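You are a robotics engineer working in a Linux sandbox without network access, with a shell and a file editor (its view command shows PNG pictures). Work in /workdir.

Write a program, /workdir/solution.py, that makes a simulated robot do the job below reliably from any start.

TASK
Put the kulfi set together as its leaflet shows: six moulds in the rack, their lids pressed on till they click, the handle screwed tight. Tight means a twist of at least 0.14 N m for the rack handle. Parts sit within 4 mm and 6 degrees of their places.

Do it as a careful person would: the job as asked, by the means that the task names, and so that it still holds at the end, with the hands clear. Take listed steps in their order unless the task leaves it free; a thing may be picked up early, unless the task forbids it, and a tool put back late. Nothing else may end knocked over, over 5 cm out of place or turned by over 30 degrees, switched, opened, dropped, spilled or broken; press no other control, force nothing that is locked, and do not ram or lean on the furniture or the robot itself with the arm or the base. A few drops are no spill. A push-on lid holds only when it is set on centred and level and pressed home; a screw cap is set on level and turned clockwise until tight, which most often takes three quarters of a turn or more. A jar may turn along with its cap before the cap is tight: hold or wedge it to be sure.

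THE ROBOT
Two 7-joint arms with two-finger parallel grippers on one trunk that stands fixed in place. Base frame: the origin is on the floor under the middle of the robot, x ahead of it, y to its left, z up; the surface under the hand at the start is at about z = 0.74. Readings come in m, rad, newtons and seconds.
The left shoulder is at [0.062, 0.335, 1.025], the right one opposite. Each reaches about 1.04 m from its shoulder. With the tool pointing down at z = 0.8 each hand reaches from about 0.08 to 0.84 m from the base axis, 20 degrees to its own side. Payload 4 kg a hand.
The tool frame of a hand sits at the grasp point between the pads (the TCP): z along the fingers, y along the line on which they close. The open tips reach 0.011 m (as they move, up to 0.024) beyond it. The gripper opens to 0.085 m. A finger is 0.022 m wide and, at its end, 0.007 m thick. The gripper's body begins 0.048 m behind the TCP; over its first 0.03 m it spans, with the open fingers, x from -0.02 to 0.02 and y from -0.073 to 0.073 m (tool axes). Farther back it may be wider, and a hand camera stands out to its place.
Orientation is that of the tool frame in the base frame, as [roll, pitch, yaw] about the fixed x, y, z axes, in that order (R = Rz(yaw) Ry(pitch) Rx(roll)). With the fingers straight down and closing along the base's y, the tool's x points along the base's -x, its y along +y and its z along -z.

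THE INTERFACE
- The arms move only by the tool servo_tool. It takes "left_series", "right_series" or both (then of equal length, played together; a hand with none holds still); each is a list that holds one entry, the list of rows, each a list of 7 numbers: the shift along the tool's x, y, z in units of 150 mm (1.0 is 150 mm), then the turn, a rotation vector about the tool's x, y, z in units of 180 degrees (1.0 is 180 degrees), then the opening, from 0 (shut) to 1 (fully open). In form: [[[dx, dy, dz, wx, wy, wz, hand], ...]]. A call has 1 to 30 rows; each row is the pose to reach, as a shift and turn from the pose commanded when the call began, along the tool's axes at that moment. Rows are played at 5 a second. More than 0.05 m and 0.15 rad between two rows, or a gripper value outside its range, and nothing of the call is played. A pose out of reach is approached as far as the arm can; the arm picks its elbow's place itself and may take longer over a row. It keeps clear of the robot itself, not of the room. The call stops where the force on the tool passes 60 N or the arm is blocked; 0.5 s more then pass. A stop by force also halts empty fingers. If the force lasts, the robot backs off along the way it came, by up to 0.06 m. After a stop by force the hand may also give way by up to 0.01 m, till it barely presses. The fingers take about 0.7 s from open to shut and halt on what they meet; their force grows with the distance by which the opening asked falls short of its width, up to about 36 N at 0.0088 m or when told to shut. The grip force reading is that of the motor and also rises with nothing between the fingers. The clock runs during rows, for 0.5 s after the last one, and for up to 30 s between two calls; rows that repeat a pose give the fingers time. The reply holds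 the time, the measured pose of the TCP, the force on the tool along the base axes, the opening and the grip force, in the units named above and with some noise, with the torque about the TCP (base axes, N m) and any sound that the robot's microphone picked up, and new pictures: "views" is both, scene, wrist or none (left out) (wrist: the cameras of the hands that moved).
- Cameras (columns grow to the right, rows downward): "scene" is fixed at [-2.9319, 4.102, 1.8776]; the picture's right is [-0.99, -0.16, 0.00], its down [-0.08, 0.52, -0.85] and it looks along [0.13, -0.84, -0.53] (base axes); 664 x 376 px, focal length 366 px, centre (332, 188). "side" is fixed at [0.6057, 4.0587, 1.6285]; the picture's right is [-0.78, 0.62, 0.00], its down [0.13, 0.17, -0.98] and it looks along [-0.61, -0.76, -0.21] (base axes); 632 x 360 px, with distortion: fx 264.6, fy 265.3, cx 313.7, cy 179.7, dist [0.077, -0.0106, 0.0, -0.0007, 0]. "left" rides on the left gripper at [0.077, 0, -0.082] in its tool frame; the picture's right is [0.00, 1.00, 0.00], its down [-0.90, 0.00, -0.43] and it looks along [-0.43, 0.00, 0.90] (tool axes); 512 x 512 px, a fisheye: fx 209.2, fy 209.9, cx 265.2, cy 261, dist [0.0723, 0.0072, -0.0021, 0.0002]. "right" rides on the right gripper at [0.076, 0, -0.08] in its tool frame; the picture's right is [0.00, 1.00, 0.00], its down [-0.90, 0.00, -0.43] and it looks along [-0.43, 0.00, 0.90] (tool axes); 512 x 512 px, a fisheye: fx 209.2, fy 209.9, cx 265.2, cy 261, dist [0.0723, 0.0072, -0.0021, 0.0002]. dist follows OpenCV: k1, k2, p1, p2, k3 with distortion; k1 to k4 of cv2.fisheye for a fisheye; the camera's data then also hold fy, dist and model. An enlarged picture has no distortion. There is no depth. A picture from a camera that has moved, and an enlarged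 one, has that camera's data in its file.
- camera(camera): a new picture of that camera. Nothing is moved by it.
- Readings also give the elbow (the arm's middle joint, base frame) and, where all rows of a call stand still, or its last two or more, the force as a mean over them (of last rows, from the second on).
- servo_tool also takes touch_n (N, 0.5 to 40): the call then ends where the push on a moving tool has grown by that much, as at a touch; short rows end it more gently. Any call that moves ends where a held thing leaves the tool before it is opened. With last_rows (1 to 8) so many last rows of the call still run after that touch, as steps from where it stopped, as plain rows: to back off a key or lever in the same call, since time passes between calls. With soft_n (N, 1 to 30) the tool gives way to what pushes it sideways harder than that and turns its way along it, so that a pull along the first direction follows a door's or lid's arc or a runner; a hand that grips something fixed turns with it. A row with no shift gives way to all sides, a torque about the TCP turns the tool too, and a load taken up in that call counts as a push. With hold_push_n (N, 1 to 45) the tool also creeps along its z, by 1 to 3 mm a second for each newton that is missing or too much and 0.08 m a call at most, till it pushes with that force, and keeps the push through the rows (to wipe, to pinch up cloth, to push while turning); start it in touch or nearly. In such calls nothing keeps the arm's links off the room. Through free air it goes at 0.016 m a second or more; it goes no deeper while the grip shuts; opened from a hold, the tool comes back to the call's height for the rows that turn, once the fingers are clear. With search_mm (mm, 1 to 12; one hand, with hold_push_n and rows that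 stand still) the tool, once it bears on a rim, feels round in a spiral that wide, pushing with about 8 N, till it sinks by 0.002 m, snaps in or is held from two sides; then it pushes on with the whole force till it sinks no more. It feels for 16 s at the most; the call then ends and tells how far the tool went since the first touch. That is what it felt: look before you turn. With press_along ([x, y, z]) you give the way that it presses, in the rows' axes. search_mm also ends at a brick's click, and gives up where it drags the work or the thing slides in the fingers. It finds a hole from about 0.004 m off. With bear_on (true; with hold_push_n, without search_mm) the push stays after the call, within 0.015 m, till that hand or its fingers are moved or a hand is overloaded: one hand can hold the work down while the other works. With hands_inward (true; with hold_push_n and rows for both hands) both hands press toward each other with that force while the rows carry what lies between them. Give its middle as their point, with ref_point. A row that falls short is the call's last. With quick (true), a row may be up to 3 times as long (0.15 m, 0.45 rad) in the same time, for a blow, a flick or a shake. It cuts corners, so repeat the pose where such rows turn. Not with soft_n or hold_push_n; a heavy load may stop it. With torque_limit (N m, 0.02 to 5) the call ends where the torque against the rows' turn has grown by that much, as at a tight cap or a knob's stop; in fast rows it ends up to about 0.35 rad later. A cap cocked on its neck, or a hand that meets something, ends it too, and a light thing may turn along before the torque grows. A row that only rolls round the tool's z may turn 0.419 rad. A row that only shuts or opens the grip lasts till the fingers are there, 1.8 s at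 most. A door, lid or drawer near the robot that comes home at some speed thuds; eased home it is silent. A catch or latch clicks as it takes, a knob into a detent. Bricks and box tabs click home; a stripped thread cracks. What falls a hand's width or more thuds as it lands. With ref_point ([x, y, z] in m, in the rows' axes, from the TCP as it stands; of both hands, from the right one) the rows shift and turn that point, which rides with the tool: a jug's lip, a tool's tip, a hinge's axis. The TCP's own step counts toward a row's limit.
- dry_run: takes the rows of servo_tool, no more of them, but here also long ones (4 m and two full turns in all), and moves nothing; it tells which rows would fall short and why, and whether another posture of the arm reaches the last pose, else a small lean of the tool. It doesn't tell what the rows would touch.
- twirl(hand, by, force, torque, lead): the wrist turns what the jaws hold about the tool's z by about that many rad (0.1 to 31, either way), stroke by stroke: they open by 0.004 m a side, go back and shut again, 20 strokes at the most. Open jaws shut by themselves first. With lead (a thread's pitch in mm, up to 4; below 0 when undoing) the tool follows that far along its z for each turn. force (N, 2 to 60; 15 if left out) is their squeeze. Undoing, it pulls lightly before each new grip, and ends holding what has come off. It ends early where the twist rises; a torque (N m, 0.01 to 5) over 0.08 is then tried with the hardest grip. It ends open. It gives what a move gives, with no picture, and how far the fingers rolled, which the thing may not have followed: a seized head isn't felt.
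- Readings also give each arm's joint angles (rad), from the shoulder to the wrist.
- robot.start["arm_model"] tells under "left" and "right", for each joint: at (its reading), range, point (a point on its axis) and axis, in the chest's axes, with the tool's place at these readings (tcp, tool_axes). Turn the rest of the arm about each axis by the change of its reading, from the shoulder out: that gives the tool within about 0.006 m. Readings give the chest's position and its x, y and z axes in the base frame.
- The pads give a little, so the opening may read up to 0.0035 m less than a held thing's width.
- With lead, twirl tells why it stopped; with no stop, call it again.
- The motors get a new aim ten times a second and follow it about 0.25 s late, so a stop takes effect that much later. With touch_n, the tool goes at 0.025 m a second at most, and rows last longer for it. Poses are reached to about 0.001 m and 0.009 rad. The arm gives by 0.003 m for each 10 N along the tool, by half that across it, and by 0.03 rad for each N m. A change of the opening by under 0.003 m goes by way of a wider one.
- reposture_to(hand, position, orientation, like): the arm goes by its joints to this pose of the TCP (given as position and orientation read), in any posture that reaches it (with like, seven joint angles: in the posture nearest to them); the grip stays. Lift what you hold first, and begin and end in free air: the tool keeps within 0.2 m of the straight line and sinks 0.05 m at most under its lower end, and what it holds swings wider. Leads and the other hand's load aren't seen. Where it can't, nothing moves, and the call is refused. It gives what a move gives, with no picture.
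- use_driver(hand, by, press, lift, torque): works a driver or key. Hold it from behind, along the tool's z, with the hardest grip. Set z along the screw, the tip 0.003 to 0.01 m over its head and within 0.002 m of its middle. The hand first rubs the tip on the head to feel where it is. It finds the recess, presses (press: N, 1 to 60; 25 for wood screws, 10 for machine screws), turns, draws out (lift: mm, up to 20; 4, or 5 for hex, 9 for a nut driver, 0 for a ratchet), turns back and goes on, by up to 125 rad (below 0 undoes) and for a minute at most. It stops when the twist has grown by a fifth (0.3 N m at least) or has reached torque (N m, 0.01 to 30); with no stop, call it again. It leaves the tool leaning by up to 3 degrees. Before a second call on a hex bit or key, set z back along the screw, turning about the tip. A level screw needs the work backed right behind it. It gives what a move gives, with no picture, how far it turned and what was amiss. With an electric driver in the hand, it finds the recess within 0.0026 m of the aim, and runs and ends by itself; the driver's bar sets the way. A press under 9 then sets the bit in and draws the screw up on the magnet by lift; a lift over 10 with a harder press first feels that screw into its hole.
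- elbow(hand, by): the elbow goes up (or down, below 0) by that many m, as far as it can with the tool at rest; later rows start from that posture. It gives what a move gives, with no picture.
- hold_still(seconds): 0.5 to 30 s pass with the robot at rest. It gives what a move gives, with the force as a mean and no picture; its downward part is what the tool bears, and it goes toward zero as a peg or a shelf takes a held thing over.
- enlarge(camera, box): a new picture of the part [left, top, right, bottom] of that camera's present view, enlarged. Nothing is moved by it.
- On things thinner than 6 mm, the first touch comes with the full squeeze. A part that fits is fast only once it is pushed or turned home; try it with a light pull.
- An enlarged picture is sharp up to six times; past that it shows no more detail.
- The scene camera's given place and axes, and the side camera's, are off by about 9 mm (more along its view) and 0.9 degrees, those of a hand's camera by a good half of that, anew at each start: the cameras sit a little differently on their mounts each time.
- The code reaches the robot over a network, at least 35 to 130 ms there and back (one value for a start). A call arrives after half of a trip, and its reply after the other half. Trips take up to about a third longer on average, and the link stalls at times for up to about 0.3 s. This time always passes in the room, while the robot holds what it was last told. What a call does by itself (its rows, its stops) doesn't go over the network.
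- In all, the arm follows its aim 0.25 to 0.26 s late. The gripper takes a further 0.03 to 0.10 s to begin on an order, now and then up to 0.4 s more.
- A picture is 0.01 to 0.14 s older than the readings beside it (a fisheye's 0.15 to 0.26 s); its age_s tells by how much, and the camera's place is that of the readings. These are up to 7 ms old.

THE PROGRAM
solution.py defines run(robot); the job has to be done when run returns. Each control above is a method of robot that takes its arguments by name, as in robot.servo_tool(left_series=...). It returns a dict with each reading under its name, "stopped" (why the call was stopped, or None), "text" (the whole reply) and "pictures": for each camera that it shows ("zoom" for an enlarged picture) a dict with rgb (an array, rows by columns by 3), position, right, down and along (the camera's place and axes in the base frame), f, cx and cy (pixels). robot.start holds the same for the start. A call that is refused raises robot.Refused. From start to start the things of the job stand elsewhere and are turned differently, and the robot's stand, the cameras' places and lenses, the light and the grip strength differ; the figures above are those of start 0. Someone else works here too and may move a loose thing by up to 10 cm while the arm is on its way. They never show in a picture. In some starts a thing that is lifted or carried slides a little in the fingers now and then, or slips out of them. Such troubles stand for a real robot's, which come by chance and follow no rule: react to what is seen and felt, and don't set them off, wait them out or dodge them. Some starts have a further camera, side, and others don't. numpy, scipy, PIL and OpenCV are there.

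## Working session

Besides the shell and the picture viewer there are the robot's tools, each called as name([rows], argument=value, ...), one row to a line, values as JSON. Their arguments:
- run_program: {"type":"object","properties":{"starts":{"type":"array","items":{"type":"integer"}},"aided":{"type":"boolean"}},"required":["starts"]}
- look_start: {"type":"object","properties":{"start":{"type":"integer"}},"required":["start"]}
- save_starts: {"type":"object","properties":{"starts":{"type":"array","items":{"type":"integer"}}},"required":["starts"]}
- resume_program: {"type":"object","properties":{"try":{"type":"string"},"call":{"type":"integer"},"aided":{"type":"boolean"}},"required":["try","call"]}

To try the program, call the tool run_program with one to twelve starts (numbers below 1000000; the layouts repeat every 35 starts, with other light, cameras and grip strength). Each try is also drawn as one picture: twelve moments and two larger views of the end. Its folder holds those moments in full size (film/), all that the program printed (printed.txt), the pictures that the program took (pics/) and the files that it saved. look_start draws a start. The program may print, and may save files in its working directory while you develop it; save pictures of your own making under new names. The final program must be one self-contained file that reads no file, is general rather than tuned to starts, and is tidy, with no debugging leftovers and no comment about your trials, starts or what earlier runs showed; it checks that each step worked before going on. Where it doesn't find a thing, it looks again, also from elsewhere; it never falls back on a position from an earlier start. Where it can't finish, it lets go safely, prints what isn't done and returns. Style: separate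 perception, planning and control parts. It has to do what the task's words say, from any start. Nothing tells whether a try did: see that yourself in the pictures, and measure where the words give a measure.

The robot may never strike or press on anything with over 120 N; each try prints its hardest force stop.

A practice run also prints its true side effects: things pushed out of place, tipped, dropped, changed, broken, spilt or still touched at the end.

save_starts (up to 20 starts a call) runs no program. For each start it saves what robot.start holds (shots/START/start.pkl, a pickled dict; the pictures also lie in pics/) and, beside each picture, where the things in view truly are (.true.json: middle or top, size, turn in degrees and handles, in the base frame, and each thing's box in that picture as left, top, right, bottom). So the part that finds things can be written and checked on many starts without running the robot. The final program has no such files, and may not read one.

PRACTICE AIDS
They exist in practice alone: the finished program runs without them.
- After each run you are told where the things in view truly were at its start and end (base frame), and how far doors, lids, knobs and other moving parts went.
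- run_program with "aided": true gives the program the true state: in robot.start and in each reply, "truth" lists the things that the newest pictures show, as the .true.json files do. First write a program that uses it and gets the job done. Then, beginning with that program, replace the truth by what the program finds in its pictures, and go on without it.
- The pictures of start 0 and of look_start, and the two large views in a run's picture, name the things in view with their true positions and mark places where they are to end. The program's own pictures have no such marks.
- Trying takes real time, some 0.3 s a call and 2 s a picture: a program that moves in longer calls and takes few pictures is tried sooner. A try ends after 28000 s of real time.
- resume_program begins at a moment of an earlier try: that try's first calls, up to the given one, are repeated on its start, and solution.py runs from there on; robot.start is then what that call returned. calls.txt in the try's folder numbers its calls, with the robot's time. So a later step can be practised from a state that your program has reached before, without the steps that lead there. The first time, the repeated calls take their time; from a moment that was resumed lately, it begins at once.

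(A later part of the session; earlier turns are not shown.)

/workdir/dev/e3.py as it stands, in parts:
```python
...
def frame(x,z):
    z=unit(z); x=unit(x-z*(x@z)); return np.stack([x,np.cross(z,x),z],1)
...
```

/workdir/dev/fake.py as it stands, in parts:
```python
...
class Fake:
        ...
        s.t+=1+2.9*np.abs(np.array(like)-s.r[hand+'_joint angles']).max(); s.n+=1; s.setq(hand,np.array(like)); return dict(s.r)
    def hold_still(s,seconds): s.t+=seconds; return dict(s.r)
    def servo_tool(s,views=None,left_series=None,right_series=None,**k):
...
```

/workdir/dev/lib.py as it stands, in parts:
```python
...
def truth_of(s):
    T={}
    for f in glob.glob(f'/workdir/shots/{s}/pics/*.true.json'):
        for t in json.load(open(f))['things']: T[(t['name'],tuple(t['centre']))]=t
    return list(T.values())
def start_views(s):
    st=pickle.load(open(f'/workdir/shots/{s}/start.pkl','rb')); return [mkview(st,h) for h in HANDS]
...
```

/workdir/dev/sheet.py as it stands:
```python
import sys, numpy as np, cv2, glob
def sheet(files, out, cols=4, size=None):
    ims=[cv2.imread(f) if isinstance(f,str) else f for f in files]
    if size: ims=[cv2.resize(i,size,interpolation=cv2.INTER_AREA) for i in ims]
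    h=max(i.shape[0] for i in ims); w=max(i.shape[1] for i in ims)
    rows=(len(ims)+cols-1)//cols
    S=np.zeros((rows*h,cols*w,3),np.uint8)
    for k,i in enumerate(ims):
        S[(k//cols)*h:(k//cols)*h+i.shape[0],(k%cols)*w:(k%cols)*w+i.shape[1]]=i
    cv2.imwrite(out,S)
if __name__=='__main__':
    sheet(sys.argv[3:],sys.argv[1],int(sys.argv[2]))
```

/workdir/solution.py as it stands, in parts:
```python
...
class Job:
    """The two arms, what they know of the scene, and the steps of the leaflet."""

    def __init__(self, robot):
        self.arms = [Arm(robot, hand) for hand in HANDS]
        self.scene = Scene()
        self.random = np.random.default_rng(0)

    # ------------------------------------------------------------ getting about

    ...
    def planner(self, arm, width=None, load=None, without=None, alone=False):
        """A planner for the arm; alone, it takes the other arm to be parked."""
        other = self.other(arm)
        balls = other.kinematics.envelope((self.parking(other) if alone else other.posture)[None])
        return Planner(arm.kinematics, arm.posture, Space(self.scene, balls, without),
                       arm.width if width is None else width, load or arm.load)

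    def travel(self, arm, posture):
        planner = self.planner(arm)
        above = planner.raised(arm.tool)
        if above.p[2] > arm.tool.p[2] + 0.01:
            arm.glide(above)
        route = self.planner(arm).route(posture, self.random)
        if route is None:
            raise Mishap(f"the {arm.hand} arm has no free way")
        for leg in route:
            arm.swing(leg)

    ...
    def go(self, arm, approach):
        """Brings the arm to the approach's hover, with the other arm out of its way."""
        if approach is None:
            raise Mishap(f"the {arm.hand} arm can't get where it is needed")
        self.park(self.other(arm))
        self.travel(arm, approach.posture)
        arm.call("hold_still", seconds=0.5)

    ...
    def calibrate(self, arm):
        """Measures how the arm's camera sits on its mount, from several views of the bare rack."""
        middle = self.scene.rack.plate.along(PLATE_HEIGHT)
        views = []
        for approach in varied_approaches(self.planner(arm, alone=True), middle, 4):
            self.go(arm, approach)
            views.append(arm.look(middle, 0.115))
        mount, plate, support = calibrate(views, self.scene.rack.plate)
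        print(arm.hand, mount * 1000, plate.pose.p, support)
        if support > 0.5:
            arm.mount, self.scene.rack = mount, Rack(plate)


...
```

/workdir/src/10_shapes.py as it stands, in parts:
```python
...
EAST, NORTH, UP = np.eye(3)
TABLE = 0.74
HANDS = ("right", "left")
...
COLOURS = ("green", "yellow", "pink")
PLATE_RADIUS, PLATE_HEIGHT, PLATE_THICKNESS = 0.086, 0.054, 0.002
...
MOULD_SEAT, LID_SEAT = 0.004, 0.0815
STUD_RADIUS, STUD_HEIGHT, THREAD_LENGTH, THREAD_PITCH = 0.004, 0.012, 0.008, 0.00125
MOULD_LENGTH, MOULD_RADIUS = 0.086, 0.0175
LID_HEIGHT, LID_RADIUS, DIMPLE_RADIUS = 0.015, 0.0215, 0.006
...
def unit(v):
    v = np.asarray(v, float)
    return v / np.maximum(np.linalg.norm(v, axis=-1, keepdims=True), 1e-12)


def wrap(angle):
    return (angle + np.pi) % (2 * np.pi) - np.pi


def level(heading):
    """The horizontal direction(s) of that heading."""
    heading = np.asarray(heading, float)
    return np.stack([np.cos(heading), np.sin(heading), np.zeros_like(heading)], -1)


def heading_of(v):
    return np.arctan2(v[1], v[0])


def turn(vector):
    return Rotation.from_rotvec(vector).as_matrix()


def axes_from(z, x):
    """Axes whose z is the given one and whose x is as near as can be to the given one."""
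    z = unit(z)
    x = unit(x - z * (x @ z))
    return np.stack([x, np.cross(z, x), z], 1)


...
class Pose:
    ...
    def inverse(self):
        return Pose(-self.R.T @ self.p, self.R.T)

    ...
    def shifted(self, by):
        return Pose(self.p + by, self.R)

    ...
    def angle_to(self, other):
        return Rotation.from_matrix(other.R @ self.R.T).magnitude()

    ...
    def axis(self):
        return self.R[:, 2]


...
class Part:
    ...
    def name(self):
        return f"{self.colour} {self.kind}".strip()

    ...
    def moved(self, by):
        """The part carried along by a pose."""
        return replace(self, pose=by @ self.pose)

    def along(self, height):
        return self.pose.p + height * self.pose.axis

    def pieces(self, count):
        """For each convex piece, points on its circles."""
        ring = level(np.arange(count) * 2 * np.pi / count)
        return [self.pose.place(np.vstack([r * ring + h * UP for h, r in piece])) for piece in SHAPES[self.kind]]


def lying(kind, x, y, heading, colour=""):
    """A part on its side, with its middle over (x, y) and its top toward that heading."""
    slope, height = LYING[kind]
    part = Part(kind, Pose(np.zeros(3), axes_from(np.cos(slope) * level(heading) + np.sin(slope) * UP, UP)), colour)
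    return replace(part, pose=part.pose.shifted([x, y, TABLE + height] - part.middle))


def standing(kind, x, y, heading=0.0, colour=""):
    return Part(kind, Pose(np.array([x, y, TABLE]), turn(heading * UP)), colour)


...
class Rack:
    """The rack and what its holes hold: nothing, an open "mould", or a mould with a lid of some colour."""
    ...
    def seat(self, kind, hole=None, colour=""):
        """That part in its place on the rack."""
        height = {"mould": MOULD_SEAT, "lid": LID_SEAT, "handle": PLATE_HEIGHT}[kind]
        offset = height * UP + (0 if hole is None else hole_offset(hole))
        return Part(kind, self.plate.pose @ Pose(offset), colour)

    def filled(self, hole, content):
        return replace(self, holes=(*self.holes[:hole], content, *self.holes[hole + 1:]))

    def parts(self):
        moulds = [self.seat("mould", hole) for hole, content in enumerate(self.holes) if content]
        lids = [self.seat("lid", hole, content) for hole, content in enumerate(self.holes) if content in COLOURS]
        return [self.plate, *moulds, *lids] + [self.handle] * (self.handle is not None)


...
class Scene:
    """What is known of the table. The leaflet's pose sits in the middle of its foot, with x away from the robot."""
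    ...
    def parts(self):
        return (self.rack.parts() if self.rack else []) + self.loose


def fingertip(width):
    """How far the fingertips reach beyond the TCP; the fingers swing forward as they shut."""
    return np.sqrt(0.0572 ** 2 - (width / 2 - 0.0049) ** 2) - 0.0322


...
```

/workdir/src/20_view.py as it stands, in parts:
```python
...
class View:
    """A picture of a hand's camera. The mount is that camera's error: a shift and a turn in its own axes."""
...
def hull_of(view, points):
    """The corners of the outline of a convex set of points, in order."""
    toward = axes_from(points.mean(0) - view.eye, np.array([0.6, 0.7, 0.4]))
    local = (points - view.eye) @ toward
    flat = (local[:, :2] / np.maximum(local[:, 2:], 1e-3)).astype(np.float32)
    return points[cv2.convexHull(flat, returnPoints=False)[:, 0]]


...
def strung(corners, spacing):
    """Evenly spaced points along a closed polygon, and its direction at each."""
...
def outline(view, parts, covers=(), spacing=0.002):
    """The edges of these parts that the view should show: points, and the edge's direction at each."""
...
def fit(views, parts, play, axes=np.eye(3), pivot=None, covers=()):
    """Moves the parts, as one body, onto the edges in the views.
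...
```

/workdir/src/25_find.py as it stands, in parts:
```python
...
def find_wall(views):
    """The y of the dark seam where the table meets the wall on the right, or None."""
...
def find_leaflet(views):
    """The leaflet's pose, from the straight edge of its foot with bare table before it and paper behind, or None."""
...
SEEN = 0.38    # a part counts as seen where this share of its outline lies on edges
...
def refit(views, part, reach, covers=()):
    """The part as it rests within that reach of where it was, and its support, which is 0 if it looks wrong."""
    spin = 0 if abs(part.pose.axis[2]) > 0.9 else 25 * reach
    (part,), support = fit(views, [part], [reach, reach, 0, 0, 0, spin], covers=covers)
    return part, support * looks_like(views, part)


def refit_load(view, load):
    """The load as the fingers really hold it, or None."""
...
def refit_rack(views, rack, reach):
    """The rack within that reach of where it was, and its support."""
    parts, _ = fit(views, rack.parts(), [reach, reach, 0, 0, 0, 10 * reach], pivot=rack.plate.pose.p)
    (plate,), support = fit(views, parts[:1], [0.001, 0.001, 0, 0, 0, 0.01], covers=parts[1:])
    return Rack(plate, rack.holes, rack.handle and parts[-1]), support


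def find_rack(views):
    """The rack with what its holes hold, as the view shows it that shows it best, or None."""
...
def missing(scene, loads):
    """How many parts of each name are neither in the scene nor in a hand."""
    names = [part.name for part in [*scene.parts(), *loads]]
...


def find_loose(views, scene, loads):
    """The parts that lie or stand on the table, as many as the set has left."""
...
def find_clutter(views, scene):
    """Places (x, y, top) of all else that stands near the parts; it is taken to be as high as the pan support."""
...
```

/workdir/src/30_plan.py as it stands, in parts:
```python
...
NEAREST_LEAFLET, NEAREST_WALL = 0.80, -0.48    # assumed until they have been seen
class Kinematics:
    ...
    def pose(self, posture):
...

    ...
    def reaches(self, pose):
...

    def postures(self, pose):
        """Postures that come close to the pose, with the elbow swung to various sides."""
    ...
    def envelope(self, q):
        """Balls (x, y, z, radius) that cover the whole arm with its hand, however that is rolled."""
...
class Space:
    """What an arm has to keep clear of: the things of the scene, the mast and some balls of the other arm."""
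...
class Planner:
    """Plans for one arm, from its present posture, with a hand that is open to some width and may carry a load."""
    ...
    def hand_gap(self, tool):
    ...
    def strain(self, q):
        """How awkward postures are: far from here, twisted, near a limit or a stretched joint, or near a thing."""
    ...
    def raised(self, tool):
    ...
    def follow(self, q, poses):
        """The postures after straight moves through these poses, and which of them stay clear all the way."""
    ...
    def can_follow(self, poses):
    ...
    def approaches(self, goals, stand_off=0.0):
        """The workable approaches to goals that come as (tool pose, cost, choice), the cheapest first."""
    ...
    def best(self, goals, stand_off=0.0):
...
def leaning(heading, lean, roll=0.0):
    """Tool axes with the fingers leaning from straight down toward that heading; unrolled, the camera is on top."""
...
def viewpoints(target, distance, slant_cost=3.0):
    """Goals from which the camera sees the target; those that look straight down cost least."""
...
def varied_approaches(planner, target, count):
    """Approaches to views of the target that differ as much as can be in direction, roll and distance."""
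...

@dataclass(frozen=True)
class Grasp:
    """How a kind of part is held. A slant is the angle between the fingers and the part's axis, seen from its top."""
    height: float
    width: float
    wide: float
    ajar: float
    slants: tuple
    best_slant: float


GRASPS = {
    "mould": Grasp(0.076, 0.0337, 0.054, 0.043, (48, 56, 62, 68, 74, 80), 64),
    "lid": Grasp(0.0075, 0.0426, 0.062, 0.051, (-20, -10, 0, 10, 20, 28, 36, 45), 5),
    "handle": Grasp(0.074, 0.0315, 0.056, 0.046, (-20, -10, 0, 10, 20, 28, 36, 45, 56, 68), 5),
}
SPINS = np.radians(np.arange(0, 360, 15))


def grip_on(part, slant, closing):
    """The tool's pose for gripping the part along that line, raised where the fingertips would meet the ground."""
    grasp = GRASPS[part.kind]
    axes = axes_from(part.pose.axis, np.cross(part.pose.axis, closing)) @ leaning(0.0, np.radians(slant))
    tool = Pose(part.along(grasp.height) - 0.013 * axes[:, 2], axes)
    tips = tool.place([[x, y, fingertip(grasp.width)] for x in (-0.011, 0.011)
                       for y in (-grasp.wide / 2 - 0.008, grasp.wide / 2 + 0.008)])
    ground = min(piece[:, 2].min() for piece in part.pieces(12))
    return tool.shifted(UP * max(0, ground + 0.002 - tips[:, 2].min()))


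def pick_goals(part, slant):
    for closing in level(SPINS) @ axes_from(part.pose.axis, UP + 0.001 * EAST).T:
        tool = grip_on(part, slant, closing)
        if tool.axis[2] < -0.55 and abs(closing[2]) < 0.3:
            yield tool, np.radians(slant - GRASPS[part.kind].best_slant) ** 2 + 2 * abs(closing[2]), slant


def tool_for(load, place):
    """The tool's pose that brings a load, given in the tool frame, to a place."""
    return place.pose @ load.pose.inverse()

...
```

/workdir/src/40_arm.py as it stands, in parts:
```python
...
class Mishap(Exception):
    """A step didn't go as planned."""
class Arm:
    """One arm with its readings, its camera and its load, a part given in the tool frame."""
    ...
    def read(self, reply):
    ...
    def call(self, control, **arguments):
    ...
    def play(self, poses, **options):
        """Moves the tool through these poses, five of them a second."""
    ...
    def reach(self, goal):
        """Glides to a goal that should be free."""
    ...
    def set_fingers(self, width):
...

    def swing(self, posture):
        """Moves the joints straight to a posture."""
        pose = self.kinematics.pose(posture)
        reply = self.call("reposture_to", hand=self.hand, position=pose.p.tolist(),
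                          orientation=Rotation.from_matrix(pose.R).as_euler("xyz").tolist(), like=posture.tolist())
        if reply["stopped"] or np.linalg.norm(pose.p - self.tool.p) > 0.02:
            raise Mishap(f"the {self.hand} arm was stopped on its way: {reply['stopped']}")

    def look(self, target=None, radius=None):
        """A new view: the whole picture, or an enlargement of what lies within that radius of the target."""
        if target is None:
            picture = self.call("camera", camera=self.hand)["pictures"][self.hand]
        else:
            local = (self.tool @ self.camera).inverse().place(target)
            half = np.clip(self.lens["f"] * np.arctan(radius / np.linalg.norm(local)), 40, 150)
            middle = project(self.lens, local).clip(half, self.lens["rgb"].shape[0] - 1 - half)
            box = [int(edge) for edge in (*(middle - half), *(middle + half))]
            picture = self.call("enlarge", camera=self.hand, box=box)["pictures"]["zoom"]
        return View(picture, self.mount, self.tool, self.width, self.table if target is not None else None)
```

View /workdir/dev/a.png

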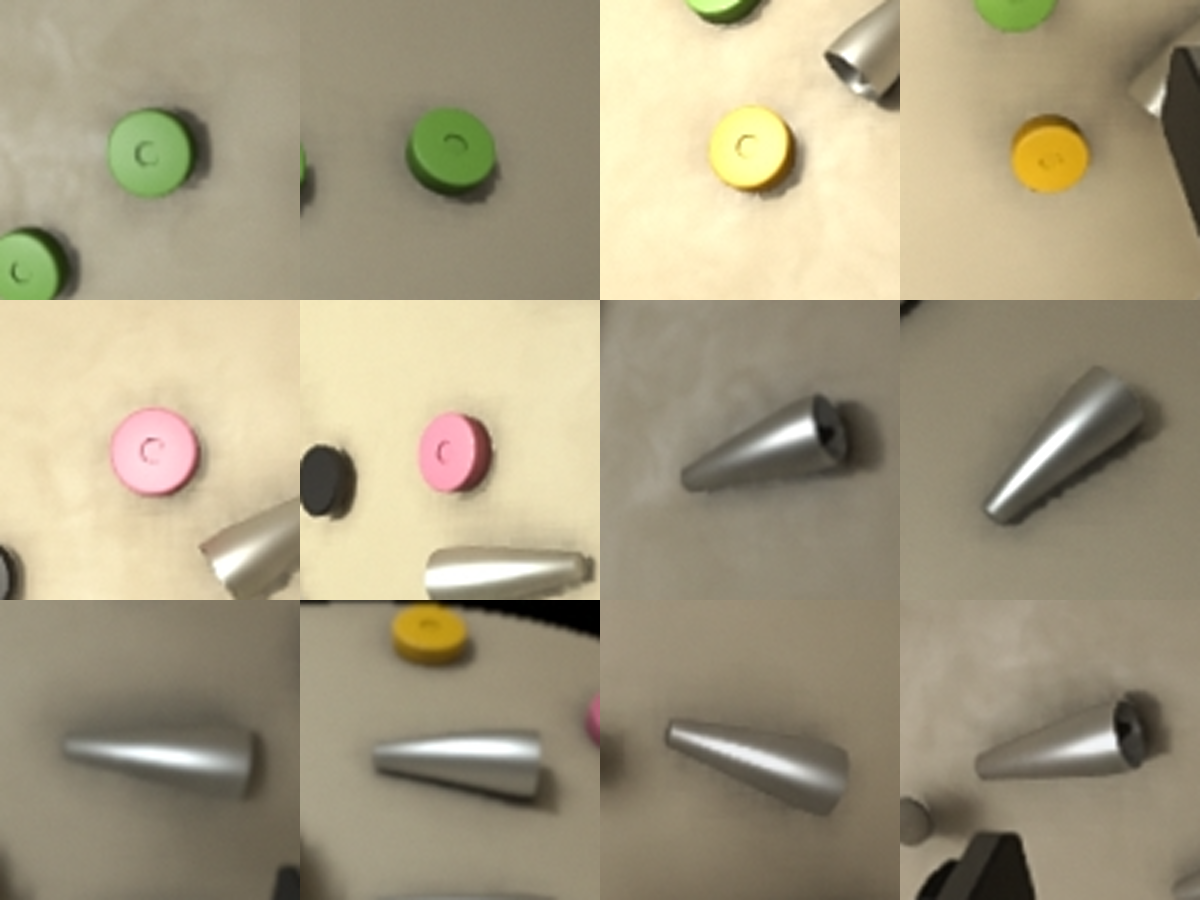

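```bash
cd /workdir && python - <<'EOF'
s=open('src/30_plan.py').read()
a=s.index('@dataclass(frozen=True)\nclass Grasp:')
s=s[:a]+'''@dataclass(frozen=True)
class Grasp:
    """How a kind of part is held. A slant is the angle between the fingers and the part's axis, seen from its top."""
    height: float
    width: float
    wide: float
    ajar: float
    stand_off: float
    slants: tuple
    best_slant: float


GRASPS = {
    "mould": Grasp(0.076, 0.0337, 0.054, 0.043, 0.0, (48, 56, 62, 68, 74, 80), 64),
    "lid": Grasp(0.0075, 0.0426, 0.062, 0.051, 0.08, (-20, -10, 0, 10, 20, 28, 36, 45), 5),
    "handle": Grasp(0.074, 0.0315, 0.056, 0.046, 0.10, (-20, -10, 0, 10, 20, 28, 36, 45, 56, 68), 5),
}
SPINS = np.radians(np.arange(0, 360, 15))
PRESSING_WIDTH = 0.01


def next_part(rack):
    """The name of the part that the leaflet calls for next, or None."""
    if "" in rack.holes:
        return "mould"
    for first, colour in enumerate(COLOURS):
        if "mould" in rack.holes[first::3]:
            return f"{colour} lid"
    return None if rack.handle else "handle"


def places_for(rack, part):
    """Where on the rack a part may go, as (place, cost, hole); far holes are filled first."""
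    if part.kind == "handle":
        return [(rack.seat("handle"), 0, None)]
    free = "" if part.kind == "mould" else "mould"
    seats = [(rack.seat(part.kind, hole), hole) for hole, content in enumerate(rack.holes) if content == free]
    return [(seat, 8 * (rack.plate.pose.p[0] - seat.pose.p[0]), hole) for seat, hole in seats if seat.name == part.name]


def grip_on(part, slant, closing):
    """The tool's pose for gripping the part along that line, raised where the fingertips would meet the ground."""
    grasp = GRASPS[part.kind]
    axes = axes_from(part.pose.axis, np.cross(closing, part.pose.axis)) @ leaning(0.0, np.radians(slant))
    tool = Pose(part.along(grasp.height) - 0.013 * axes[:, 2], axes)
    tips = tool.place([[x, y, fingertip(grasp.width)] for x in (-0.011, 0.011)
                       for y in (-grasp.wide / 2 - 0.008, grasp.wide / 2 + 0.008)])
    ground = min(piece[:, 2].min() for piece in part.pieces(12))
    return tool.shifted(UP * max(0, ground + 0.002 - tips[:, 2].min()))


def closing_lines(part):
    """The level lines across a part along which the fingers may close."""
    if abs(part.pose.axis[2]) > 0.9:
        return level(SPINS)
    return unit(np.cross(part.pose.axis, UP)) * [[1], [-1]]


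def pick_goals(part, slant):
    for closing in closing_lines(part):
        tool = grip_on(part, slant, closing)
        if tool.axis[2] < -0.5:
            yield tool, np.radians(slant - GRASPS[part.kind].best_slant) ** 2, (slant, closing)


def tool_for(load, place):
    """The tool's pose that brings a load, given in the tool frame, to a place."""
    return place.pose @ load.pose.inverse()


def place_goals(load, places):
    """Goals for places that come as (part, cost, choice); the load may be spun about its axis."""
    for (place, cost, choice), spin in product(places, SPINS):
        tool = tool_for(load, replace(place, pose=place.pose @ Pose(np.zeros(3), turn(spin * UP))))
        if tool.axis[2] < -0.1:
            yield tool, cost, choice


def corrected(goal, load, place):
    """The pose nearest to the goal that brings the load to the place."""
    axes = axes_from(place.pose.axis, goal.R @ load.pose.R[:, 0])
    return tool_for(load, replace(place, pose=Pose(place.pose.p, axes)))


def press_goals(lid):
    """Goals with the nearly shut fingertips just over the middle of a lid."""
    for heading, lean in product(SPINS, np.radians([0, 15, 30, 45, 55, 65])):
        axes = leaning(heading, lean)
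        lowest = [-0.011 * np.sign(lean), 0, fingertip(PRESSING_WIDTH)]
        yield Pose(lid.along(LID_HEIGHT + 0.005) - axes @ lowest, axes), lean


def holding_goals(rack):
    """Goals from which a hand can hold the rack down by a lid and leave room round the handle."""
    for hole in range(6):
        lid = rack.seat("lid", hole)
        inward = unit((rack.plate.pose.p - lid.pose.p) * [1, 1, 0])
        for tool, lean in press_goals(lid):
            if lean > 0.7 and tool.axis @ inward > 0.8 * np.sin(lean):
                yield tool, 3 * (1 - tool.axis @ inward), hole


def screwed(pose, handle, angle):
    """A pose carried along by the handle as that is screwed in by an angle."""
    return pose.turned(-angle * UP, handle.pose.p).shifted(-UP * THREAD_PITCH * angle / (2 * np.pi))


def plan_stroke(planner, handle):
    """The approach to the grip from which the handle can best be turned; its choice is (slant, closing, sweep)."""
    strokes = []
    for slant in (0, 8, 16, 24, 32, 40):
        for approach in planner.approaches(pick_goals(handle, slant), GRASPS["handle"].stand_off):
            q, good = planner.follow(approach.posture[None], [approach.hover, approach.goal])
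            sweep = 0
            while good[0] and sweep < 3.1:
                q, good = planner.follow(q, [screwed(approach.goal, handle, sweep + more) for more in (0, 0.2)])
                good &= planner.strain(q) < planner.strain(approach.posture[None]) + 1.0
                sweep += 0.2 * good[0]
            if sweep > 0.7:
                strokes.append(replace(approach, choice=(*approach.choice, sweep - 0.2), cost=approach.cost + 5 / sweep))
        if any(stroke.choice[2] > 2.3 for stroke in strokes):
            break
    return min(strokes, key=lambda stroke: stroke.cost, default=None)
'''
open('src/30_plan.py','w').write(s)

s=open('src/40_arm.py').read()
s=s.replace('''        return View(picture, self.mount, self.tool, self.width, self.table if target is not None else None)''',
'''        return View(picture, self.mount, self.tool, self.width, None if target is None else self.table, self.load)''')
s=s.replace('''    def swing(self, posture):''','''    def grip(self, part):
        """Shuts the fingers on a part and checks that it is between them."""
        self.set_fingers(0)
        if abs(self.width - GRASPS[part.kind].width) > 0.004:
            found = self.width
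            self.set_fingers(GRASPS[part.kind].wide)
            raise Mishap(f"the {self.hand} fingers shut to {found:.3f} m, which doesn't fit the {part.name}")

    def release(self):
        ajar, self.load = GRASPS[self.load.kind].ajar, None
        self.set_fingers(ajar)

    def held(self):
        """The load, in the base frame."""
        return self.load.moved(self.tool)

    def swing(self, posture):''')
open('src/40_arm.py','w').write(s)
EOF
cat > src/50_job.py <<'EOF'
PARKED = {"right": np.array([0, -0.15, 0, 1.9, 0, 1.3, 0]), "left": np.array([0.3, -0.15, 0, 1.9, 0, 1.3, 0])}
SURVEY_SPOTS = {"right": [(0.44, -0.36), (0.76, -0.36), (0.76, -0.12)],
                "left": [(0.44, -0.12), (0.42, 0.12), (0.74, 0.12)]}
TIGHT, TWIST = 0.14, 0.22    # the least twist on the handle, and the one aimed at, in N m


class Job:
    """The two arms, what they know of the scene, and the steps of the leaflet."""

    def __init__(self, robot):
        self.arms = [Arm(robot, hand) for hand in HANDS]
        self.scene = Scene()
        self.calibrated = set()
        self.surveys, self.just_surveyed, self.twist = 0, False, 0.0
        self.random = np.random.default_rng(0)

    # ------------------------------------------------------------ getting about

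    def other(self, arm):
        return self.arms[1 - self.arms.index(arm)]

    def planner(self, arm, width=None, load=None, without=None, alone=True):
        """A planner for the arm; alone, it takes the other arm to be parked."""
        other = self.other(arm)
        balls = other.kinematics.envelope((PARKED[other.hand] if alone else other.posture)[None])
        return Planner(arm.kinematics, arm.posture, Space(self.scene, balls, without),
                       arm.width if width is None else width, load or arm.load)

    def rise(self, arm):
        above = self.planner(arm).raised(arm.tool)
        if above.p[2] > arm.tool.p[2] + 0.01:
            arm.glide(above)

    def travel(self, arm, posture):
        self.rise(arm)
        route = self.planner(arm, alone=False).route(posture, self.random)
        if route is None:
            raise Mishap(f"the {arm.hand} arm has no free way")
        for leg in route:
            arm.swing(leg)

    def park(self, arm):
        if np.abs(arm.posture - PARKED[arm.hand]).max() > 0.1:
            self.travel(arm, PARKED[arm.hand])

    def go(self, arm, approach, alone=True):
        """Brings the arm to the approach's hover; alone, with the other arm out of its way."""
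        if approach is None:
            raise Mishap(f"the {arm.hand} arm can't get where it is needed")
        if alone:
            self.park(self.other(arm))
        self.travel(arm, approach.posture)
        arm.call("hold_still", seconds=0.5)

    def descend(self, arm, planner, goal, height):
        """Brings the tool to that height over a goal, provided that the way on to the goal is free."""
        above = goal.shifted(height * UP)
        if not planner.can_follow([above, goal]):
            raise Mishap(f"the way down isn't free for the {arm.hand} hand")
        arm.reach(above)

    # ------------------------------------------------------------ looking

    def overview(self):
        """Whole pictures from above all parts of the table, each time from other places."""
        views, stray = [], min(self.surveys, 1) * 0.04
        self.surveys += 1
        for arm in sorted(self.arms, key=lambda arm: -np.abs(arm.posture - PARKED[arm.hand]).max()):
            for spot in SURVEY_SPOTS[arm.hand] + self.random.uniform(-stray, stray, (3, 2)):
                approach = self.planner(arm).best(viewpoints(np.array([*spot, TABLE]), 0.31, slant_cost=8))
                if approach:
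                    self.go(arm, approach)
                    views.append(arm.look())
        return views

    def locate_rack(self, views):
        rack = find_rack(views, self.scene.rack or Rack(standing("rack", 0, 0, np.pi / 2)))
        self.scene.rack = rack or self.scene.rack
        return rack is not None

    def calibrate(self, arm):
        """Measures how the arm's camera sits on its mount, from several views of the bare rack."""
        if not self.locate_rack([arm.look()] if self.surveys else [each.first_view for each in self.arms]):
            if not self.locate_rack(self.overview()):
                raise Mishap("the rack isn't to be seen")
        middle, views = self.scene.rack.plate.along(PLATE_HEIGHT), []
        for approach in varied_approaches(self.planner(arm), middle, 4):
            self.go(arm, approach)
            views.append(arm.look(middle, 0.115))
        mount, plate, support = calibrate(views, self.scene.rack.plate)
        print("   mount", arm.hand, mount * 1000, plate.pose.p, support)  # dev
        if support < 0.5:
            self.surveys += 1
            raise Mishap(f"the {arm.hand} camera's views of the rack don't agree")
        arm.mount, self.scene.rack = mount, Rack(plate)
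        self.calibrated.add(arm)

    def survey(self):
        """Finds all things anew."""
        scene, views = self.scene, self.overview()
        scene.wall = find_wall(views) or scene.wall or NEAREST_WALL
        scene.leaflet = find_leaflet(views) or scene.leaflet
        if not self.locate_rack(views):
            raise Mishap("the rack isn't to be seen")
        scene.loose = find_loose(views, scene, [arm.load for arm in self.arms if arm.load])
        scene.clutter = find_clutter(views, scene)
        print("   survey", scene.wall, scene.rack.plate.pose.p, [(p.name, p.middle.round(3).tolist()) for p in scene.loose], len(scene.clutter))  # dev
        self.just_surveyed = True

    def check_surroundings(self, arm, spot):
        """Makes sure that no loose thing near the spot has been moved since the survey."""
        near = [part for part in self.scene.loose if np.linalg.norm(part.middle - spot) < 0.2]
        if self.just_surveyed:
            return
        view = arm.look()
        for part in near:
            covers = [other for other in self.scene.parts() if other is not part]
            if len(outline(view, [part], covers)[0]) > 0.8 * len(strung(hull_of(view, part.pieces(48)[0]), 0.002)[0]):
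                support = fit([view], [part], [0.004, 0.004, 0, 0, 0, 0], covers=covers)[1]
                print("      near", part.name, round(support, 2))  # dev
                if support < 0.3:
                    raise Mishap(f"the {part.name} is no longer where it was")
        if np.linalg.norm(self.scene.rack.plate.pose.p - spot) < 0.28:
            support = refit_rack([view], self.scene.rack, 0.003)[1]
            print("      near rack", round(support, 2))  # dev
            if 0 < support < 0.3:
                raise Mishap("the rack is no longer where it was")

    def measure_rack(self, arm):
        view = arm.look(self.scene.rack.plate.along(0.07), 0.11)
        rack, support = refit_rack([view], self.scene.rack, 0.004)
        print("   rack", round(support, 2), ((rack.plate.pose.p - self.scene.rack.plate.pose.p) * 1000).round(1), np.degrees(rack.plate.pose.angle_to(self.scene.rack.plate.pose)).round(1))  # dev
        if support < SEEN:
            raise Mishap("the rack is no longer where it was")
        self.scene.rack = rack

    def measure_seat(self, arm, kind, hole):
        """The mould or lid in a hole as it really sits."""
        view = arm.look(self.scene.rack.seat("mould", hole).along(MOULD_LENGTH), 0.035)
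        part, support = refit_seat(view, self.scene.rack, kind, hole)
        print("   seat", kind, hole, round(support, 2), ((part.along(0.08 if kind == "mould" else 0) - self.scene.rack.seat(kind, hole).along(0.08 if kind == "mould" else 0)) * 1000).round(1))  # dev
        if support < SEEN:
            raise Mishap(f"no {kind} is to be seen in its hole")
        return part

    def measure_load(self, arm):
        load = refit_load(arm.look(arm.held().middle, 0.03 if arm.load.kind == "lid" else 0.05))
        if load is None:
            raise Mishap(f"the {arm.load.name} can't be made out in the {arm.hand} hand")
        arm.load = load

    # ------------------------------------------------------------ fetching

    def choose(self, name):
        """The arm, the part of that name and the approach to it that serve best for picking and placing."""
        options = []
        for arm in self.arms:
            for slant in GRASPS[name.split()[-1]].slants:
                picks = []
                for part in [part for part in self.scene.loose if part.name == name]:
                    grasp, goals = GRASPS[part.kind], list(pick_goals(part, slant))
                    if goals:
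                        load = part.moved(goals[0][0].inverse())
                        picks.append((self.planner(arm, grasp.wide, load, part).best(goals), part, load))
                picks = [pick for pick in picks if pick[0]]
                if picks:
                    pick, part, load = min(picks, key=lambda pick: pick[0].cost)
                    goals = place_goals(load, places_for(self.scene.rack, part))
                    place = self.planner(arm, grasp.ajar, load).best(goals, grasp.stand_off)
                    if place:
                        options.append((pick.cost + place.cost, arm, part, pick))
        if not options:
            raise Mishap(f"no {name} can be fetched")
        return min(options, key=lambda option: option[0])[1:]

    def pick(self, arm, part, approach):
        grasp, (slant, closing) = GRASPS[part.kind], approach.choice
        print(f"{arm.hand} picks {part.name} at", part.middle.round(3), "slant", slant, "cost", round(approach.cost, 2))  # dev
        self.rise(arm)
        arm.set_fingers(grasp.wide)
        self.go(arm, approach)
        self.check_surroundings(arm, part.middle)
        covers = [other for other in self.scene.parts() if other is not part]
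        seen, support = refit([arm.look(part.middle, 0.06)], part, 0.008, covers)
        print("   part", round(support, 2), ((seen.middle - part.middle) * 1000).round(1))  # dev
        if support < SEEN:
            raise Mishap(f"the {part.name} is no longer where it was")
        goal = grip_on(seen, slant, max(closing_lines(seen), key=lambda line: line @ closing))
        self.descend(arm, self.planner(arm, without=part), goal, 0.05)
        arm.reach(goal)
        arm.grip(part)
        self.scene.loose.remove(part)
        arm.load = seen.moved(goal.inverse())
        self.just_surveyed = False
        self.rise(arm)

    # ------------------------------------------------------------ putting together

    def line_up(self, arm):
        """Brings the load just over its place on the rack. Returns the hole, the place and the tool's goal."""
        grasp, kind = GRASPS[arm.load.kind], arm.load.kind
        self.measure_load(arm)
        goals = place_goals(arm.load, places_for(self.scene.rack, arm.load))
        approach = self.planner(arm, grasp.ajar).best(goals, grasp.stand_off)
        self.go(arm, approach)
        self.measure_rack(arm)
        hole = approach.choice
        place = self.scene.rack.seat(kind, hole)
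        if kind == "lid":
            mould = self.measure_seat(arm, "mould", hole)
            place = replace(place, pose=Pose(mould.along(LID_SEAT - MOULD_SEAT) * [1, 1, 0] + place.pose.p * UP, place.pose.R))
        self.measure_load(arm)
        goal = corrected(approach.goal, arm.load, place)
        self.descend(arm, self.planner(arm), goal, 0.065 if kind == "mould" else 0.016)
        return hole, place, goal, approach.hover

    def withdraw(self, arm, hover):
        arm.release()
        arm.glide(arm.tool.shifted(0.03 * UP))
        arm.glide(hover)

    def put_mould(self, arm):
        hole, place, goal, hover = self.line_up(arm)
        reply = arm.glide(goal.shifted(0.002 * UP), touch_n=4)
        print("   in", reply["stopped"], ((arm.tool.p - goal.p) * 1000).round(1), arm.force)  # dev
        if arm.tool.p[2] > goal.p[2] + 0.025:
            raise Mishap("the mould didn't go into its hole")
        self.scene.rack = self.scene.rack.filled(hole, "mould")
        self.withdraw(arm, hover)
        self.measure_seat(arm, "mould", hole)

    def put_lid(self, arm):
        hole, place, goal, hover = self.line_up(arm)
        for force in (12, 8):
            reply = arm.glide(goal.shifted(-0.004 * UP), step=0.002, touch_n=force)
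            print("   press", reply["stopped"], ((arm.tool.p - goal.p) * 1000).round(1), arm.force, "snap" in reply["text"])  # dev
            if "snap" in reply["text"]:
                break
        else:
            raise Mishap(f"the {place.name} didn't click")
        self.scene.rack = self.scene.rack.filled(hole, "lid")
        self.withdraw(arm, hover)
        self.measure_seat(arm, "lid", hole)

    def put_handle(self, arm):
        _, place, goal, hover = self.line_up(arm)
        reply = arm.glide(goal.shifted(-0.003 * UP), step=0.002, touch_n=3)
        print("   stud", reply["stopped"], ((arm.tool.p - goal.p) * 1000).round(1), arm.force, reply["text"][-200:])  # dev
        if arm.tool.p[2] > goal.p[2] + 0.0025:
            raise Mishap("the handle didn't go onto its stud")
        self.scene.rack = replace(self.scene.rack, handle=place)
        self.withdraw(arm, hover)

    def hold_rack(self, arm):
        """Holds the rack down by one of its lids."""
        self.rise(arm)
        arm.set_fingers(PRESSING_WIDTH)
        approach = self.planner(arm).best(holding_goals(self.scene.rack), 0.06)
        self.go(arm, approach)
        before = self.scene.rack.plate.pose
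        self.measure_rack(arm)
        goal = self.scene.rack.plate.pose @ before.inverse() @ approach.goal
        self.descend(arm, self.planner(arm), goal, 0.01)
        arm.glide(goal.shifted(-0.01 * UP), step=0.002, touch_n=3)
        reply = arm.play([arm.tool] * 8, hold_push_n=12, bear_on=True, press_along=(-UP @ arm.tool.R).tolist())
        print("   hold", reply["text"])  # dev

    def screw(self):
        arm, holder = self.arms
        self.hold_rack(holder)
        grasp, handle = GRASPS["handle"], self.scene.rack.handle
        self.rise(arm)
        arm.set_fingers(grasp.ajar)
        approach = plan_stroke(self.planner(arm, without=handle, alone=False), handle)
        self.go(arm, approach, alone=False)
        slant, closing, sweep = approach.choice
        print("   stroke", approach.choice)  # dev
        self.measure_rack(arm)
        handle = self.scene.rack.handle
        start = grip_on(handle, slant, closing)
        self.descend(arm, self.planner(arm, without=handle, alone=False), start, 0.03)
        arm.reach(start)
        turned = 0
        while turned < 50:
            arm.grip(handle)
            start = arm.tool
            count = int(sweep / 0.13) + 1
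            reply = arm.play([screwed(start, handle, angle) for angle in np.linspace(0, sweep, count + 1)[1:]], torque_limit=0.1)
            angle = arm.tool.angle_to(start)
            turned += angle
            print("   turn", round(angle, 2), round(turned, 1), reply["stopped"], arm.force, arm.torque, arm.tool.p)  # dev
            if reply["stopped"]:
                print(reply["text"])
                break
            arm.set_fingers(grasp.ajar)
            end = arm.tool
            arm.play([end.turned(back * UP, handle.pose.p) for back in np.linspace(0, angle, count + 1)[1:]])
        self.twist = 1

    def work(self):
        self.scene.wall = self.scene.wall or find_wall([arm.first_view for arm in self.arms])
        for arm in self.arms:
            if arm not in self.calibrated:
                self.calibrate(arm)
        self.survey()
        while name := next_part(self.scene.rack):
            arm = next((arm for arm in self.arms if arm.load), None)
            if arm is None:
                arm, part, approach = self.choose(name)
                self.pick(arm, part, approach)
            {"mould": self.put_mould, "lid": self.put_lid, "handle": self.put_handle}[arm.load.kind](arm)
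        self.screw()


def run(robot):
    job = Job(robot)
    for _ in range(4):
        try:
            job.work()
            break
        except Mishap as mishap:
            print("Mishap:", mishap)
EOF
cat > dev/f1.py <<'EOF'
"""offline dry run of the planning with perfect perception"""
from fake import *
import lib
def true_scene(n):
    T=truth_of(n); sc=Scene()
    V=start_views(n); sc.wall=find_wall(V)
    seen=set()
    for t in T:
        c=t['centre']; nm=t['name']
        if nm=='kulfi rack': sc.rack=Rack(standing('rack',c[0],c[1],np.pi/2+wrap(6*np.radians(t['yaw'])-3*np.pi)/6))
        elif nm=='kulfi mould':
            a=level(np.radians(t['yaw'])+np.pi/2)
            if sc.rack is None:
                r=[u for u in T if u['name']=='kulfi rack'][0]['centre']
            else: r=sc.rack.plate.pose.p
            a=a*np.sign(a[:2]@(np.array(c[:2])-r[:2]))
            sc.loose.append(lying('mould',c[0],c[1],heading_of(a)))
        elif nm.endswith('mould lid'): sc.loose.append(standing('lid',c[0],c[1],colour=nm.split()[0]))
        elif 'handle' in nm and 'rack' in nm: sc.loose.append(standing('handle',c[0],c[1]))
        elif 'leaflet' in nm and c[1]<0.2: print(t)
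    far=max(p.middle[0] for p in sc.loose if abs(p.middle[1]+0.15)<0.2)
    sc.leaflet=Pose(np.array([max(far+0.05,sc.rack.plate.pose.p[0]+0.15,0.82),-0.15,TABLE]))
    return sc
class Dry(Job):
    def check_surroundings(s,*a): pass
    def measure_rack(s,*a): pass
    def measure_load(s,*a): pass
    def measure_seat(s,arm,kind,hole): return s.scene.rack.seat(kind,hole)
    def calibrate(s,arm): pass
    def survey(s): pass
lib.refit=lambda views,part,reach,covers=(): (part,1.0)
_grip=Arm.grip
def grip(s,part): s.robot.thing=GRASPS[part.kind].width; _grip(s,part)
Arm.grip=grip
_glide=Arm.glide
def glide(s,goal,**k):
    if k.get('touch_n')==12: goal=goal.shifted(0.004*UP)
    r=_glide(s,goal,**k); r['text']='snap'; return r
Arm.glide=glide
if __name__=='__main__':
  for n in map(int,sys.argv[1:]):
    R=Fake(n); j=Dry(R); j.scene=true_scene(n); t=time.time()
    print('== start',n,j.scene.rack.plate.pose.p,missing(j.scene,[]))
    try: j.work()
    except Mishap as m: print('MISHAP',m)
    print('sim %.0f s, calls %d, cpu %.0f'%(R.t,R.n,time.time()-t))
EOF
python dev/f1.py 1 2>&1 | head -80
```

```text
{'name': 'kulfi leaflet', 'centre': [0.917, -0.21, 0.873], 'size': [0.42, 0.193, 0.265], 'yaw': -89.0, 'tilt': 0, 'foot_top_z': [0.74, 1.005], 'box': [93, 358, 259, 490]}
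== start 1 [ 0.574 -0.186  0.74 ] {}
left picks mould at [ 0.519 -0.016  0.752] slant 48 cost 0.94
   part 1.0 [0. 0. 0.]
   in None [0. 0. 2.] [-0.2  0.3  0. ]
right picks mould at [ 0.51  -0.384  0.752] slant 68 cost 1.07
   part 1.0 [0. 0. 0.]
   in None [-0. -0.  2.] [0.7 0.2 0.1]
MISHAP no mould can be fetched
sim 70 s, calls 28, cpu 21
```

```bash
cd /workdir && cat > dev/f2.py <<'EOF'
from f1 import *
n=int(sys.argv[1]); R=Fake(n); j=Dry(R); j.scene=true_scene(n)
for t in truth_of(n):
    if t['name']=='kulfi mould': print(t['centre'],t['yaw'])
for part in j.scene.loose:
    if part.kind!='mould': continue
    print(part.middle,np.degrees(heading_of(part.pose.axis)).round())
    for arm in j.arms:
        out=[]
        for slant in GRASPS['mould'].slants:
            goals=list(pick_goals(part,slant))
            if not goals: out.append('-'); continue
            load=part.moved(goals[0][0].inverse()); P=j.planner(arm,0.054,load,part)
            b=P.best(goals); g=goals[0][0]
            out.append('%.2f'%b.cost if b else 'r%d g%.3f q%d'%(arm.kinematics.reaches(g),P.hand_gap(g),len(arm.kinematics.postures(g))))
        print('   ',arm.hand,out)
for arm in j.arms:
  for slant in GRASPS['mould'].slants:
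    load=part0=None
    part=[p for p in j.scene.loose if p.kind=='mould'][0]
    load=part.moved(next(pick_goals(part,slant))[0].inverse())
    print(arm.hand,slant,[ (lambda b: b and round(b.cost,2))(j.planner(arm,0.043,load).best(place_goals(load,[pl]))) for pl in places_for(j.scene.rack,part)])
EOF
python dev/f2.py 1
```

```text
{'name': 'kulfi leaflet', 'centre': [0.917, -0.21, 0.873], 'size': [0.42, 0.193, 0.265], 'yaw': -89.0, 'tilt': 0, 'foot_top_z': [0.74, 1.005], 'box': [93, 358, 259, 490]}
[0.519, -0.016, 0.752] 162.0
[0.51, -0.384, 0.752] -42.0
[0.726, -0.134, 0.752] 134.0
[0.604, -0.368, 0.752] -24.0
[0.607, -0.021, 0.752] 118.0
[0.732, -0.382, 0.752] -9.0
[ 0.519  -0.016   0.7522] 72.0
    right ['r0 g0.022 q0', 'r1 g0.020 q16', '0.81', '0.77', '0.77', '0.80']
    left ['0.94', '0.88', '0.89', '0.90', '0.92', '0.96']
[ 0.51   -0.384   0.7522] -132.0
    right ['r1 g-0.023 q20', 'r1 g-0.012 q19', 'r1 g-0.001 q18', '1.10', '0.66', '0.62']
    left ['r0 g-0.023 q0', 'r0 g-0.012 q0', 'r0 g-0.001 q0', 'r0 g0.010 q0', 'r0 g0.023 q0', 'r0 g0.034 q0']
[ 0.726  -0.134   0.7522] 44.0
    right ['r0 g-0.019 q0', 'r0 g-0.007 q0', 'r0 g0.002 q0', 'r0 g0.012 q0', 'r0 g0.023 q0', 'r0 g0.033 q0']
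    left ['r0 g-0.019 q0', 'r0 g-0.007 q0', 'r0 g0.002 q0', 'r0 g0.012 q0', 'r0 g0.023 q0', 'r0 g0.033 q0']
[ 0.604  -0.368   0.7522] -114.0
    right ['r1 g-0.030 q19', 'r1 g-0.015 q19', 'r1 g-0.002 q19', 'r1 g0.011 q20', '0.71', '0.67']
    left ['r0 g-0.030 q0', 'r0 g-0.015 q0', 'r0 g-0.002 q0', 'r0 g0.011 q0', 'r0 g0.013 q0', 'r0 g0.015 q0']
[ 0.607  -0.021   0.7522] 28.0
    right ['r0 g0.030 q0', 'r0 g0.039 q0', 'r0 g0.043 q0', 'r0 g0.047 q0', 'r1 g0.048 q14', '0.65']
    left ['r0 g0.030 q0', 'r0 g0.039 q0', 'r0 g0.043 q0', 'r1 g0.047 q19', '0.76', '0.80']
[ 0.732  -0.382   0.7522] -99.0
    right ['r1 g-0.047 q19', 'r1 g-0.031 q19', 'r1 g-0.017 q19', 'r1 g-0.007 q18', '1.29', '0.67']
    left ['r0 g-0.047 q0', 'r0 g-0.031 q0', 'r0 g-0.017 q0', 'r0 g-0.007 q0', 'r0 g0.005 q0', 'r0 g0.017 q0']
right 48 [np.float64(0.9), np.float64(1.26), np.float64(1.11), np.float64(0.65), np.float64(0.29), np.float64(0.41)]
right 56 [np.float64(0.95), np.float64(1.31), np.float64(1.19), np.float64(0.73), np.float64(0.35), np.float64(0.47)]
right 62 [np.float64(1.02), np.float64(1.4), np.float64(1.36), np.float64(0.8), np.float64(0.53), np.float64(0.56)]
right 68 [np.float64(1.23), np.float64(1.63), np.float64(1.54), np.float64(1.16), np.float64(0.7), np.float64(0.74)]
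right 74 [None, None, None, None, None, None]
right 80 [None, None, None, None, None, None]
left 48 [np.float64(0.69), np.float64(1.05), np.float64(0.96), np.float64(0.53), np.float64(0.18), np.float64(0.26)]
left 56 [np.float64(0.75), np.float64(1.09), np.float64(1.01), np.float64(0.59), np.float64(0.24), np.float64(0.32)]
left 62 [np.float64(0.82), np.float64(1.16), np.float64(1.1), np.float64(0.64), np.float64(0.3), np.float64(0.38)]
left 68 [np.float64(0.93), np.float64(1.28), np.float64(1.23), np.float64(0.76), np.float64(0.42), np.float64(0.48)]
left 74 [None, None, None, None, None, None]
left 80 [None, None, None, None, None, None]
```

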